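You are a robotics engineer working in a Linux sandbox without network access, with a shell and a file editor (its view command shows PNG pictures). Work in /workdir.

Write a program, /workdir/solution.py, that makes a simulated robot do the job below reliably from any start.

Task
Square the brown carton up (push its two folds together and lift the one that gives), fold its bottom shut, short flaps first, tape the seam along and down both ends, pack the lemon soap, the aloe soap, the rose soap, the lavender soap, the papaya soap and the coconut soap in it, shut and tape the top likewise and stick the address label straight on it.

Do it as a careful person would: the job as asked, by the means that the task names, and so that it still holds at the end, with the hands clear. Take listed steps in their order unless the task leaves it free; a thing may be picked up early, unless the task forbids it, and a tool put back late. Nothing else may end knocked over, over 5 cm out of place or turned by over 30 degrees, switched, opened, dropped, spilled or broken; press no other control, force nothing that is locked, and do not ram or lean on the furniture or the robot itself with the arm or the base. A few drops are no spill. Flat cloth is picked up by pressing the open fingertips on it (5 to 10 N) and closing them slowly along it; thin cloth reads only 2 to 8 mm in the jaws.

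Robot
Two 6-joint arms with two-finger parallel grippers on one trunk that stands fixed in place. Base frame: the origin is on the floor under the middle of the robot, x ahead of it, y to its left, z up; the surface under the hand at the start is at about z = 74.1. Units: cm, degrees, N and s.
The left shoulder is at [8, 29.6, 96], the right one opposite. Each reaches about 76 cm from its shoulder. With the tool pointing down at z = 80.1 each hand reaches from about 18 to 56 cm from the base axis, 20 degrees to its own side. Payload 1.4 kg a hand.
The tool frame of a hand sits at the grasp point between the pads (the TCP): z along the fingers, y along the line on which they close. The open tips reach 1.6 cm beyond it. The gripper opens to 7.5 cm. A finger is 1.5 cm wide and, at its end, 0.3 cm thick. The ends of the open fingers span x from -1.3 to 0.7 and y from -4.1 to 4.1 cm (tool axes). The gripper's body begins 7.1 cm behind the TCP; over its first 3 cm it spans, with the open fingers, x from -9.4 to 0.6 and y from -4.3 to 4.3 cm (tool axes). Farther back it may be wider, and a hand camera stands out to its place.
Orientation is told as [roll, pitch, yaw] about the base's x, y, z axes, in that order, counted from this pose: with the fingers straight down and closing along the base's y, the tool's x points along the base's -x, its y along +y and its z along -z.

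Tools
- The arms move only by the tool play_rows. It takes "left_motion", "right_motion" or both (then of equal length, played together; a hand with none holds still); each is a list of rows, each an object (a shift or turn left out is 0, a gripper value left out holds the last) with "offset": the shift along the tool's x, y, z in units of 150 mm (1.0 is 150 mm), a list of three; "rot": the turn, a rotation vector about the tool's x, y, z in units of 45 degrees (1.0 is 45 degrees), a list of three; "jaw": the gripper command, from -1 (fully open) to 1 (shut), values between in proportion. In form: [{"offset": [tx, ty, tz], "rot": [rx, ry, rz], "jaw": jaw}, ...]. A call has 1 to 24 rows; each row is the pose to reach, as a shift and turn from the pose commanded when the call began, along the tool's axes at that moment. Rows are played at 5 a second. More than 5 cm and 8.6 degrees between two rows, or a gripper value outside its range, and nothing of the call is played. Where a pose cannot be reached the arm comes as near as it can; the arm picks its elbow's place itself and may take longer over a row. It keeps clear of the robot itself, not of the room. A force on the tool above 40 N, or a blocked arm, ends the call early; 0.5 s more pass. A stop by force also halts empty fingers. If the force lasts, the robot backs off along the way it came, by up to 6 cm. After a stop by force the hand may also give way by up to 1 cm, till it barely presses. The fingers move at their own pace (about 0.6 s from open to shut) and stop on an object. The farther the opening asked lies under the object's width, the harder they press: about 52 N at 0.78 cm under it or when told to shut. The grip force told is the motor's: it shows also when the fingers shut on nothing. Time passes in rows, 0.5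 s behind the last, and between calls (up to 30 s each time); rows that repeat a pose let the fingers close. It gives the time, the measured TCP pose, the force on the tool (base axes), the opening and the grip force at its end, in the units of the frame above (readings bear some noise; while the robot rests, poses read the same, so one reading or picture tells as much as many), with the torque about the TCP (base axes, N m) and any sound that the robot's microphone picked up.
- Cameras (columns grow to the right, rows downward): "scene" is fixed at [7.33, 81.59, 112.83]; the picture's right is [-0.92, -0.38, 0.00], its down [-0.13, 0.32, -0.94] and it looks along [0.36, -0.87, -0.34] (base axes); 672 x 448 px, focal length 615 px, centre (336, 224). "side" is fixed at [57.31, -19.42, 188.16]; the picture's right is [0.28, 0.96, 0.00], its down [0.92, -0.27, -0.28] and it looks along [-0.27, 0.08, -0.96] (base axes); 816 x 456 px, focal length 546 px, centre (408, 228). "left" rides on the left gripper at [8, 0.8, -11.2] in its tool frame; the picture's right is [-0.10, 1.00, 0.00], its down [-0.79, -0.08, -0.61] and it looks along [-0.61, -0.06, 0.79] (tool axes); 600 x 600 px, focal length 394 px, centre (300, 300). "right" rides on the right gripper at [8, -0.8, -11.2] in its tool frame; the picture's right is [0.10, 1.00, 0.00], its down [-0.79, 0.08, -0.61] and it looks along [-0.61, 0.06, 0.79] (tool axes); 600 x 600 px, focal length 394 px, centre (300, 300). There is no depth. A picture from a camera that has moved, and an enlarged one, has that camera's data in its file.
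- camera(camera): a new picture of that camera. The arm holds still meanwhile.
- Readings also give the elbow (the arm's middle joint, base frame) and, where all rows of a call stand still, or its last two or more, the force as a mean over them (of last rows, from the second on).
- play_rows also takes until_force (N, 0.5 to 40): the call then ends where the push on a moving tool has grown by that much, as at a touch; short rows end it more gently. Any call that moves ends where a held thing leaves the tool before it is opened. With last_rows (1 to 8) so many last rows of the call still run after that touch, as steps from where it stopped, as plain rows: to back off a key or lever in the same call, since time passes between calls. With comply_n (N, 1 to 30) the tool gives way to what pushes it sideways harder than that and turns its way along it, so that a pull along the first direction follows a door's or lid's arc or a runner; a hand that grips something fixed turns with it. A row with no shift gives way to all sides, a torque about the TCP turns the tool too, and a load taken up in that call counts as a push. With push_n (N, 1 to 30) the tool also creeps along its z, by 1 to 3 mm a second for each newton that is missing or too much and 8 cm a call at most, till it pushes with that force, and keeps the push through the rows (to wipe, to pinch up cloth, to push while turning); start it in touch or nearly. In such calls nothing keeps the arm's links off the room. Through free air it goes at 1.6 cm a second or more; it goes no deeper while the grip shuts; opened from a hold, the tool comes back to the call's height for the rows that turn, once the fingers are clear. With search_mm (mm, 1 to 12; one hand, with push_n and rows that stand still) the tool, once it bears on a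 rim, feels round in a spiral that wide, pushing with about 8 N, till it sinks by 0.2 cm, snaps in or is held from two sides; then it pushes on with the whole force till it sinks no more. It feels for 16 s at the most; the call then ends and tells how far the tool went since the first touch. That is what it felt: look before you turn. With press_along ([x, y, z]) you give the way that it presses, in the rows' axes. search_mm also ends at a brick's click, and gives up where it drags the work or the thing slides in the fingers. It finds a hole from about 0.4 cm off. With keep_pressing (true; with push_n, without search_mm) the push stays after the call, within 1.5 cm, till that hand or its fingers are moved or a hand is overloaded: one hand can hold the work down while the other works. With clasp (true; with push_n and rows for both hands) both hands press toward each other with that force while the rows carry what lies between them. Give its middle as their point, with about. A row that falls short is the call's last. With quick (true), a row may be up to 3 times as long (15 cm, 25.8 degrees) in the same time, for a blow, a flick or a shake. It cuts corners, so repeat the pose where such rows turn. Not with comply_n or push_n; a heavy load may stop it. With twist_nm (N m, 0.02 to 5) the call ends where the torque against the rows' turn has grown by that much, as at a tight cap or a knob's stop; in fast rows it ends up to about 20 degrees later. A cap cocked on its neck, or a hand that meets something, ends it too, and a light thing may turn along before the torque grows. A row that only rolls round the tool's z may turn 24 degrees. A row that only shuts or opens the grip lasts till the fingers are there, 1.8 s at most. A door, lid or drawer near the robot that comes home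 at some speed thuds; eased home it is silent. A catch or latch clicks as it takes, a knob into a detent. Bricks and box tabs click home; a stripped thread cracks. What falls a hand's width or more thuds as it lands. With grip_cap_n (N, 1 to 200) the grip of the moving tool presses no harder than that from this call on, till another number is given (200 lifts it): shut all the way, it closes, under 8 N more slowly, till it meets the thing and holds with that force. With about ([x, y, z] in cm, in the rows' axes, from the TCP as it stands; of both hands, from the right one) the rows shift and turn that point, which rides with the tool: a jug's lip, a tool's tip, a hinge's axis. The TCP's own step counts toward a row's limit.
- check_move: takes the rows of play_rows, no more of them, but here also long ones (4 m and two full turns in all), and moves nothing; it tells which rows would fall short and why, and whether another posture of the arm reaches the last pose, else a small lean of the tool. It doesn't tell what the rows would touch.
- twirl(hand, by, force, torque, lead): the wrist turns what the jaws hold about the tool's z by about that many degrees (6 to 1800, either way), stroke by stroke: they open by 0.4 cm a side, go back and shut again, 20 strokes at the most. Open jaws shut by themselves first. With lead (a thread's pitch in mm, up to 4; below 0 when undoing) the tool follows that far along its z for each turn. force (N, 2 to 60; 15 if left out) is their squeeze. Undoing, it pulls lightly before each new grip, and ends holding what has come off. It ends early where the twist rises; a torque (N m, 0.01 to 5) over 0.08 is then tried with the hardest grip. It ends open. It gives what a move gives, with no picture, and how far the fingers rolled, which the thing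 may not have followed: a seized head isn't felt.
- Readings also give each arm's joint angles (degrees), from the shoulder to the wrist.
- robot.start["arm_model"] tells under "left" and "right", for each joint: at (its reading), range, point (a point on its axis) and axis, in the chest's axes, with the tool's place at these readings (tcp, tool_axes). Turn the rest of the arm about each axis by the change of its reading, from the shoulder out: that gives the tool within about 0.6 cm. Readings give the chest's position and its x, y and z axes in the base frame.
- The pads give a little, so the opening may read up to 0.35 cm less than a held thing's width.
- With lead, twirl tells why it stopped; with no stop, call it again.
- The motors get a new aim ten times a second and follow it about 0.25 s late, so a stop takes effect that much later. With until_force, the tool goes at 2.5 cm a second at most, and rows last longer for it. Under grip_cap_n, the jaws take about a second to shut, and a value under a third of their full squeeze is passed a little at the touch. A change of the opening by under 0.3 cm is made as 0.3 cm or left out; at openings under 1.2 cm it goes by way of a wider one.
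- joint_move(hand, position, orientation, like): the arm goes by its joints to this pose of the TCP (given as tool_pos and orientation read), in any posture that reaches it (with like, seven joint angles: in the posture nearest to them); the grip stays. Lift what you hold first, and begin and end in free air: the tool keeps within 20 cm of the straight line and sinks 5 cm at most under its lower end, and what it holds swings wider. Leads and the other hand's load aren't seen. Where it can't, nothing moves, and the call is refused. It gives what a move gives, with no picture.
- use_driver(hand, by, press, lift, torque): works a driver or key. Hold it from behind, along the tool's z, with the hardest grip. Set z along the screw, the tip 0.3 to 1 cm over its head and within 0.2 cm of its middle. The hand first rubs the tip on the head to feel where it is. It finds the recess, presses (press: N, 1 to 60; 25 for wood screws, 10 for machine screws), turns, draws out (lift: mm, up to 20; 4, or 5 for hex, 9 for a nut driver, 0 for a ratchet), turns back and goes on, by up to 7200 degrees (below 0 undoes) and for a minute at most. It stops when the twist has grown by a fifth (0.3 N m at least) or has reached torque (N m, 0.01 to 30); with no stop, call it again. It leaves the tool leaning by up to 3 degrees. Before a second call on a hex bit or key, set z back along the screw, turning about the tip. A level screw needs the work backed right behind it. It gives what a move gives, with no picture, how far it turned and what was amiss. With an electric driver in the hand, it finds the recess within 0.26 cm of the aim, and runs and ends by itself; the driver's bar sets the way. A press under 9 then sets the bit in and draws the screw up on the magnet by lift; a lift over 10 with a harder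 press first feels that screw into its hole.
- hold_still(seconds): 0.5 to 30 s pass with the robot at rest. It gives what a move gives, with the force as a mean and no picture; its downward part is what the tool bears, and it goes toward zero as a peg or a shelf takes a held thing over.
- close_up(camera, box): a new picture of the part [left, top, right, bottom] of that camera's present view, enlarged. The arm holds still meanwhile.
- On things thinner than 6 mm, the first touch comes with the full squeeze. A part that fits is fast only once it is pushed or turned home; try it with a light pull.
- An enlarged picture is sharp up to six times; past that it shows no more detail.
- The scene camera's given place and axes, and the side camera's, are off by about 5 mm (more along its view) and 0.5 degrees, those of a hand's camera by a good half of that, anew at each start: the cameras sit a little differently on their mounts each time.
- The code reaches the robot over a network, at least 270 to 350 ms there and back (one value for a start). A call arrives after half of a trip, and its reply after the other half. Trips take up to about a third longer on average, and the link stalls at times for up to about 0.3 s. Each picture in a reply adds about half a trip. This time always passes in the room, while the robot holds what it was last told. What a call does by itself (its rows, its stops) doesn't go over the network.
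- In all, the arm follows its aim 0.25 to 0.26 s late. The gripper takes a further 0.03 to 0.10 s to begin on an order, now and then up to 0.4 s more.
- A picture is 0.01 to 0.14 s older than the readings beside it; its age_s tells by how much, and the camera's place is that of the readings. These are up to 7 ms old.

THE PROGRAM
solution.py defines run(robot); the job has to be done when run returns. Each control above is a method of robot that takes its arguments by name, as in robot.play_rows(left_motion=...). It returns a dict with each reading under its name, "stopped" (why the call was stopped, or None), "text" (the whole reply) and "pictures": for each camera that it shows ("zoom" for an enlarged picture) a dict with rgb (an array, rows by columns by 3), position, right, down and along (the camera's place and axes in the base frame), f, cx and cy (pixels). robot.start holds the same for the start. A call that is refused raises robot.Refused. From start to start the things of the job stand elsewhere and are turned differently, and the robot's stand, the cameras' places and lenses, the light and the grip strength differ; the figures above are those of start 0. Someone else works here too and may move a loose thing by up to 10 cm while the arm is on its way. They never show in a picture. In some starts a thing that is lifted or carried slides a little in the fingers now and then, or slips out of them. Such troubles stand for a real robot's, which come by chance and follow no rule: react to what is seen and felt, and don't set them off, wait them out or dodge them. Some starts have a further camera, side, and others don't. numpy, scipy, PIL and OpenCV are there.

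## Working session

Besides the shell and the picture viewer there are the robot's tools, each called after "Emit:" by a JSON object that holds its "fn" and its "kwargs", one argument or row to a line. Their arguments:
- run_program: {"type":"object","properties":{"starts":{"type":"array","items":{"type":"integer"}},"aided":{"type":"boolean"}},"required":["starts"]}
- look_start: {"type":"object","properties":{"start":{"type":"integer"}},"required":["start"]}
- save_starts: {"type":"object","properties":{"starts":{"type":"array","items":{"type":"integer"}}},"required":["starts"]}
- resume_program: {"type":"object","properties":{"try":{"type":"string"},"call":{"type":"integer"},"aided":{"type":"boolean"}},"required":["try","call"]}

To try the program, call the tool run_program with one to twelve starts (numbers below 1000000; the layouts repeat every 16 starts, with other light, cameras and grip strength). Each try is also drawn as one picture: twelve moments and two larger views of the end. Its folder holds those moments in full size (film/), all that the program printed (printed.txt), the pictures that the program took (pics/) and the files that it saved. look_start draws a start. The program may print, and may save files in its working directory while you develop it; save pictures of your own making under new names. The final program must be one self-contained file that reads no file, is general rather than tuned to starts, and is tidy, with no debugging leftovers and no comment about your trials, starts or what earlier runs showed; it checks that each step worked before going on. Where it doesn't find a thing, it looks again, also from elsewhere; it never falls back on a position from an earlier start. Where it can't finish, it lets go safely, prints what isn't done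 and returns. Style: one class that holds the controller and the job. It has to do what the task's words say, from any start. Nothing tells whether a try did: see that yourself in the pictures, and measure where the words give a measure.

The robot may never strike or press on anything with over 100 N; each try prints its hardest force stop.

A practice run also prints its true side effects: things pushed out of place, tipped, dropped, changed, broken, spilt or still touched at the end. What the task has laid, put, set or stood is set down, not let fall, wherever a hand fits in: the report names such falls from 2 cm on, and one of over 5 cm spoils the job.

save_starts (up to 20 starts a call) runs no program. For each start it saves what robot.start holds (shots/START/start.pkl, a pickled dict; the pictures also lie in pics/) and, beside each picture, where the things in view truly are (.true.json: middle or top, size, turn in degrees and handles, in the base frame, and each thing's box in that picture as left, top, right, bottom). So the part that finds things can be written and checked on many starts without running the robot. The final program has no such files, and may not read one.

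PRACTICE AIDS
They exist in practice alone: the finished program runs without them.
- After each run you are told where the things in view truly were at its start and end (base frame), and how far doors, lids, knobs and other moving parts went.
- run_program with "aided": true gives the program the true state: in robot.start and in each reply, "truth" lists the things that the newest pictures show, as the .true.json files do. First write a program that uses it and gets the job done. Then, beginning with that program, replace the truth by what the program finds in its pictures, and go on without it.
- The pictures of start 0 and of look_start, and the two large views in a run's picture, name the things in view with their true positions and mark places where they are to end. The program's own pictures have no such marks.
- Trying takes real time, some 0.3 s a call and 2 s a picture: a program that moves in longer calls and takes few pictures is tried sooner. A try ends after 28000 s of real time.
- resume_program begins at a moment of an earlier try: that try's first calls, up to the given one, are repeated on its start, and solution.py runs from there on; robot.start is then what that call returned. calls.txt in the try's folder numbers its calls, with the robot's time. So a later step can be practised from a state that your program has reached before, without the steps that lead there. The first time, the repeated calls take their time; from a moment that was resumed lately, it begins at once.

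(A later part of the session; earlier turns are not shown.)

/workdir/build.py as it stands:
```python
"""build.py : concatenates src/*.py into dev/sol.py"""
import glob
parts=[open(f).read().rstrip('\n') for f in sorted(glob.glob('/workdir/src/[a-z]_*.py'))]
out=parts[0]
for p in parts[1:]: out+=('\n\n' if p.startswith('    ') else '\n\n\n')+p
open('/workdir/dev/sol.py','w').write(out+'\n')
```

View /workdir/tmp/m.png

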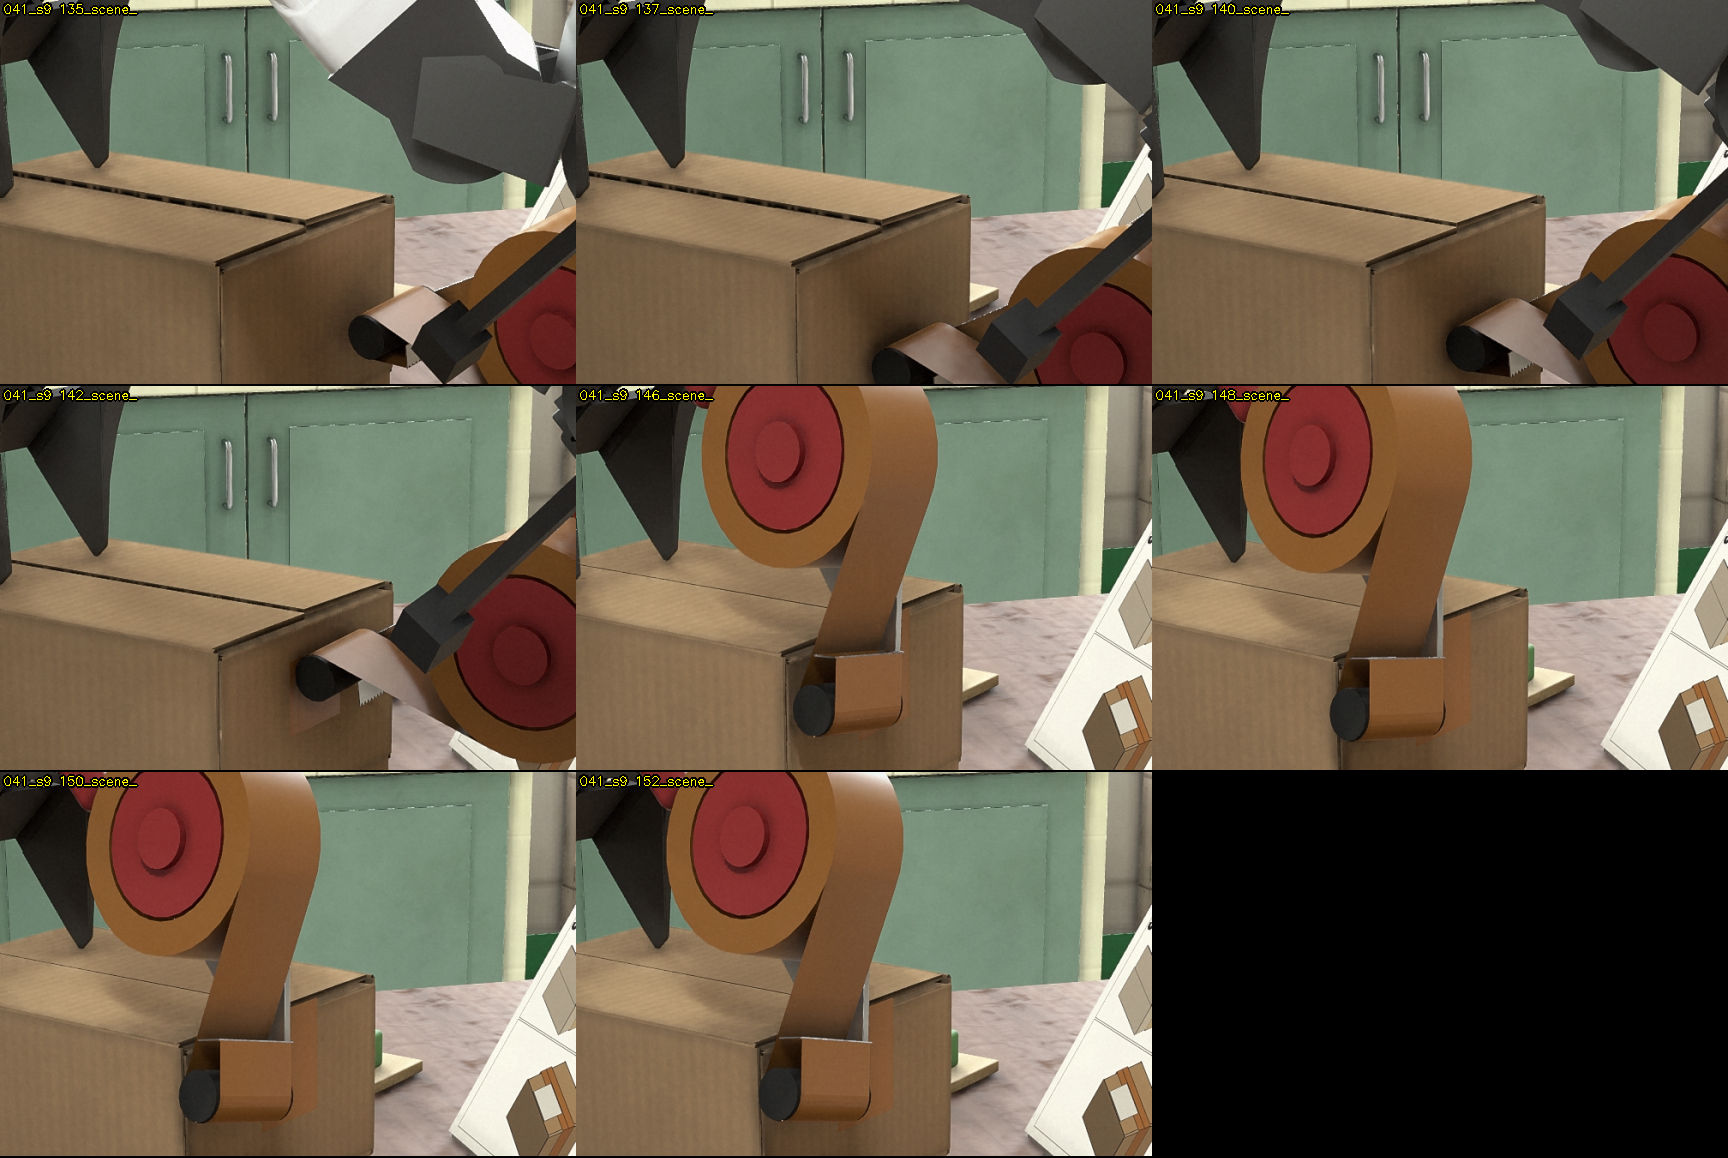

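```bash
cd /workdir && cat dev/hook.py && cat dev/exp.py
```

```text
"""dev subclass: logging, truth, resume"""
import os, sys, pickle, time, re, types
exec(open('/workdir/build.py').read())
from sol import *
import sol
np.set_printoptions(precision=1, suppress=True, linewidth=200, legacy='1.25')
WN=['front','left','back','right']
class Dev(Packer):
    def __init__(s, robot, resume=None):
        s.n=0; s.truth={}; s.fresh={}; s.logf=open('log.txt','w'); s.dry=getattr(robot,'start').get('dry',False); s.cpu=time.process_time()
        for d in ('st','im'): os.makedirs(d,exist_ok=True)
        super().__init__(robot)
        s.cams={c:{k:(v if k!='rgb' else v.shape) for k,v in p.items()} for c,p in robot.start.get('pictures',{}).items()}
        if resume:
            d=pickle.load(open(f'/workdir/runs/{resume[0]}/st/{resume[1]}.pkl','rb'))
            if 'cmd' in d: d=dict(aim=d['cmd'],table=d['mem']['zt'],cams=d['mem']['cams'],truth=d['truth'],at=d['at'],width=d['width'],opening={h:(w if w>.5 else 0) for h,w in d['width'].items()})
            s.__dict__.update(d); s.n=resume[1]
            s.opening={h:min(w,7.5) for h,w in s.opening.items()}
            if not s.dry: s.read(robot.start)
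    def log(s,*a):
        print(*a,file=sys.stdout if s.dry else s.logf,flush=True)
    def read(s,r):
        super().read(r)
        if r.get('truth'):
            s.fresh={t['name']:t for t in r['truth']}; s.truth.update(s.fresh)
    def save(s):
        pickle.dump({k:v for k,v in s.__dict__.items() if k not in('robot','logf','dry','cpu','last')},open(f'st/{s.n}.pkl','wb'))
    def where(s):
        f=sys._getframe(2); o=[]
        while f and len(o)<2:
            if f.f_code.co_name not in('call','play','move','<module>','<listcomp>','<dictcomp>'): o.append(f'{f.f_code.co_name}')
            f=f.f_back
        return '<'.join(o)
    def call(s,name,**kw):
        s.save(); r=super().call(name,**kw); s.n+=1; s.last=r
        if name not in('play_rows','camera','close_up'): s.log(f'#{s.n}',name,s.extra(r))
        return r
    def extra(s,r):
        return ' '.join(l for l in r['text'].split('\n') if not l.startswith(('left_','right_','chest','clock','left joints','right joints','stops so')))[:150]
    def play(s,paths,**kw):
        for h,p in paths.items():
            q,m=arm_joints(h,np.array(p))
            if m.min()<2: s.log('  !! margin',h,round(m.min(),1),q[m.argmin()])
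        ok=super().play(paths,**kw); r=s.last
        if s.dry: s.at=dict(s.aim)
        o=f"#{s.n} t{r.get('clock',0):.0f} {s.where()}"
        for h in paths:
            o+=f" |{h[0].upper()} {place(s.at[h])}"+(f" q{arm_joints(h,s.at[h])[0].round()}" if s.dry else f" e{place(s.at[h])-place(s.aim[h])} F{s.force[h].round().astype(int)} w{s.width[h]:.1f}")
        s.log(re.sub(r'\[ +','[',re.sub(r' +',' ',o)),s.extra(r)); s.save()
        return ok
    def true_carton(s,guess=None):
        """(pose, shear, flaps) fitted to the newest truth"""
        T=s.fresh; flaps=s.flaps.copy(); shear=s.shear; P={}
        for n,t in T.items():
            w=n.split()
            if n=='brown carton': P[FRONT]=t['centre']
            elif n.endswith(' wall'): P[WN.index(w[2])]=t['centre']; shear=180-t['now'] if w[2]=='back' else t['now']
            elif n.endswith(' flap'): k=(int(w[3]=='top'),WN.index(w[2])); P[k]=t['centre']; flaps[k]=t['now']
        M=carton_blocks(pose(),shear,flaps)
        if len(P)<3: return s.carton,shear,flaps
        a=np.array([place(M[k][0]) for k in P]); b=np.array(list(P.values()))
        R=Rotation.align_vectors(b-b.mean(0),a-a.mean(0))[0].as_matrix()
        return pose(b.mean(0)-R@a.mean(0),R),shear,flaps
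    def describe(s,C,shear,flaps,known=None):
        f=lambda e:' '.join(f'{flaps[e][w]:.0f}' if known is None or f"brown carton {WN[w]} {('bottom','top')[e]} flap" in known else '?' for w in range(4))
        return f"C{place(C)} u{heading(C):.0f} z{C[2,:3]*57.3} sh{shear:.0f} bot[{f(0)}] top[{f(1)}]"
    def keep(s,p,cam,tag):
        name=f'im/{s.n:03d}_{cam}_{tag}'
        cv2.imwrite(name+'.png',p['rgb'][:,:,::-1])
        pickle.dump(dict(cam={k:v for k,v in p.items() if k!='rgb' and np.size(v)<100},truth=s.fresh,at=dict(s.at),width=dict(s.width),carton=s.true_carton() if s.fresh else None),open(name+'.pkl','wb'))
    def shot(s,cam,at=None,radius=20,tag='',take=False):
        if s.dry: s.n+=1; return
        if cam in SIDE or radius is None: p=s.call('camera',camera=cam)['pictures'][cam]
        else:
            at=place(s.carton)+3*Z if at is None else at
            c=s.cams[cam]; d=np.asarray(at)-c['position']; z=d@c['along']
            u=c['cx']+c['f']*(d@c['right'])/z; v=c['cy']+c['f']*(d@c['down'])/z
            H,W=c['rgb'][:2]; h=min(c['f']*radius/z,H/2); w=h*W/H
            u=np.clip(u,w,W-w); v=np.clip(v,h,H-h)
            p=s.call('close_up',camera=cam,box=[int(u-w),int(v-h),int(u+w),int(v+h)])['pictures']['zoom']
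        s.keep(p,cam,tag)
        if s.fresh:
            st=s.true_carton(); g=s.fresh.get('red tape gun')
            if take: s.carton,s.shear,s.flaps=st
            s.log(f'#{s.n} shot {cam} {tag}:',s.describe(*st,s.fresh) if st[0] is not None else '',f"G{g['centre']} y{g['yaw']} t{g['tilt']}" if g and g['tilt']>1 else '',*[f"{n}{t['centre']}{t.get('size','')}" for n,t in s.fresh.items() if 'tape' in n and 'gun' not in n])
        s.save(); return p
    def true_gun(s):
        g=s.truth['red tape gun']
        if len(s.load['right'])==0: return pose(g['handles'][0],turn(z=g['yaw']))
        G=s.at['right']@inverse(s.grasp)
        if s.dry: return G
        G=pose(g['handles'][0],G)
        def res(w):
            T=G@turn(*w)
            return np.r_[(apply(T,(9.3,1.8,0))-g['centre'])/.05,(np.degrees(np.arccos(T[2,2]))-g['tilt'])/.3,wrap(heading(T)-g['yaw'])*norm(T[:2,0])/.3,w/10]
        return G@turn(*least_squares(res,np.zeros(3)).x)
    def furnish(s,start):
        import glob,json
        T={t['name']:t for f in glob.glob(f'/workdir/shots/{start%16}/pics/*.true.json') for t in json.load(open(f))['things']}
        fr=lambda n,d=0:pose((*T[n]['centre'][:2],s.table),turn(z=T[n]['yaw']+d))
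        s.furniture['soaps']=[block(fr('soap board'),(-9.8,9.8),(-15.4,15.4),(0,4.3))]
        s.furniture['feeder']=[block(fr('address label',90),(-5.7,9),(-5,5),(0,8.7))]
        s.furniture['leaflet']=[block(fr('brown carton',90)@shift(24,-8)@turn(y=25),(0,3),(-22,22),(0,29))]
        s.gun=s.gun0=s.true_gun(); s.furniture['gun']=gun_blocks(s.gun)
from hook import *
def run(robot):
    s=Dev(robot,('041_start9',137))
    S=s.seam(BOTTOM); E=11.36; r=1.25
    log=s.log
    def go(*P,step=.7,cal=True,hold=True):
        P=np.array(P,float); f=vec(P[:,3],0,P[:,4])@S[:3,:3].T
        s.log=lambda *a:0
        s.move({'right':s.bearing(s.rolling(S,*P.T[:3]),f),**({'left':pressing('left',s.hold,-f*vec(1,1,0)*.7-17*Z)} if hold else {})},step=step,bend=4)
        txt=s.extra(s.last); F=s.force['right']@S[:3,:3]
        s.shot('scene',apply(S,(P[-1,0],0,0)),9)
        g=inverse(S)@s.true_gun(); log(s.n,P[-1],'roller',apply(g,ROLLER),'slope',round(atan2d(-g[2,0],-g[0,0])),'axis',g[[0,2],2]*57,'F',F,txt)
        if cal: s.grasp=inverse(s.true_gun())@s.at['right']
        return 'rip' in txt
    go((-E-r-1,-7,110,0,0)); z=-7
    for g,f in ((110,3),(110,6),(125,6),(135,10)):
        z+=1.5
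        if go((-E-r,z-1.5,g,f,0),(-E-r,z,g,f,1)): break
    go((-E-r,-2,100,5,1))
    go((-E-r,-.5,92,4,1))
    go((-E-r*.7,r*.7,90,2,0))
    go((-E,r,88,1,-3))
    go((-E+1.5,r,80,1,-6))
    go((-E+4,r,72,1,-6))
    go((-E+6,r,65,1,-6))
```

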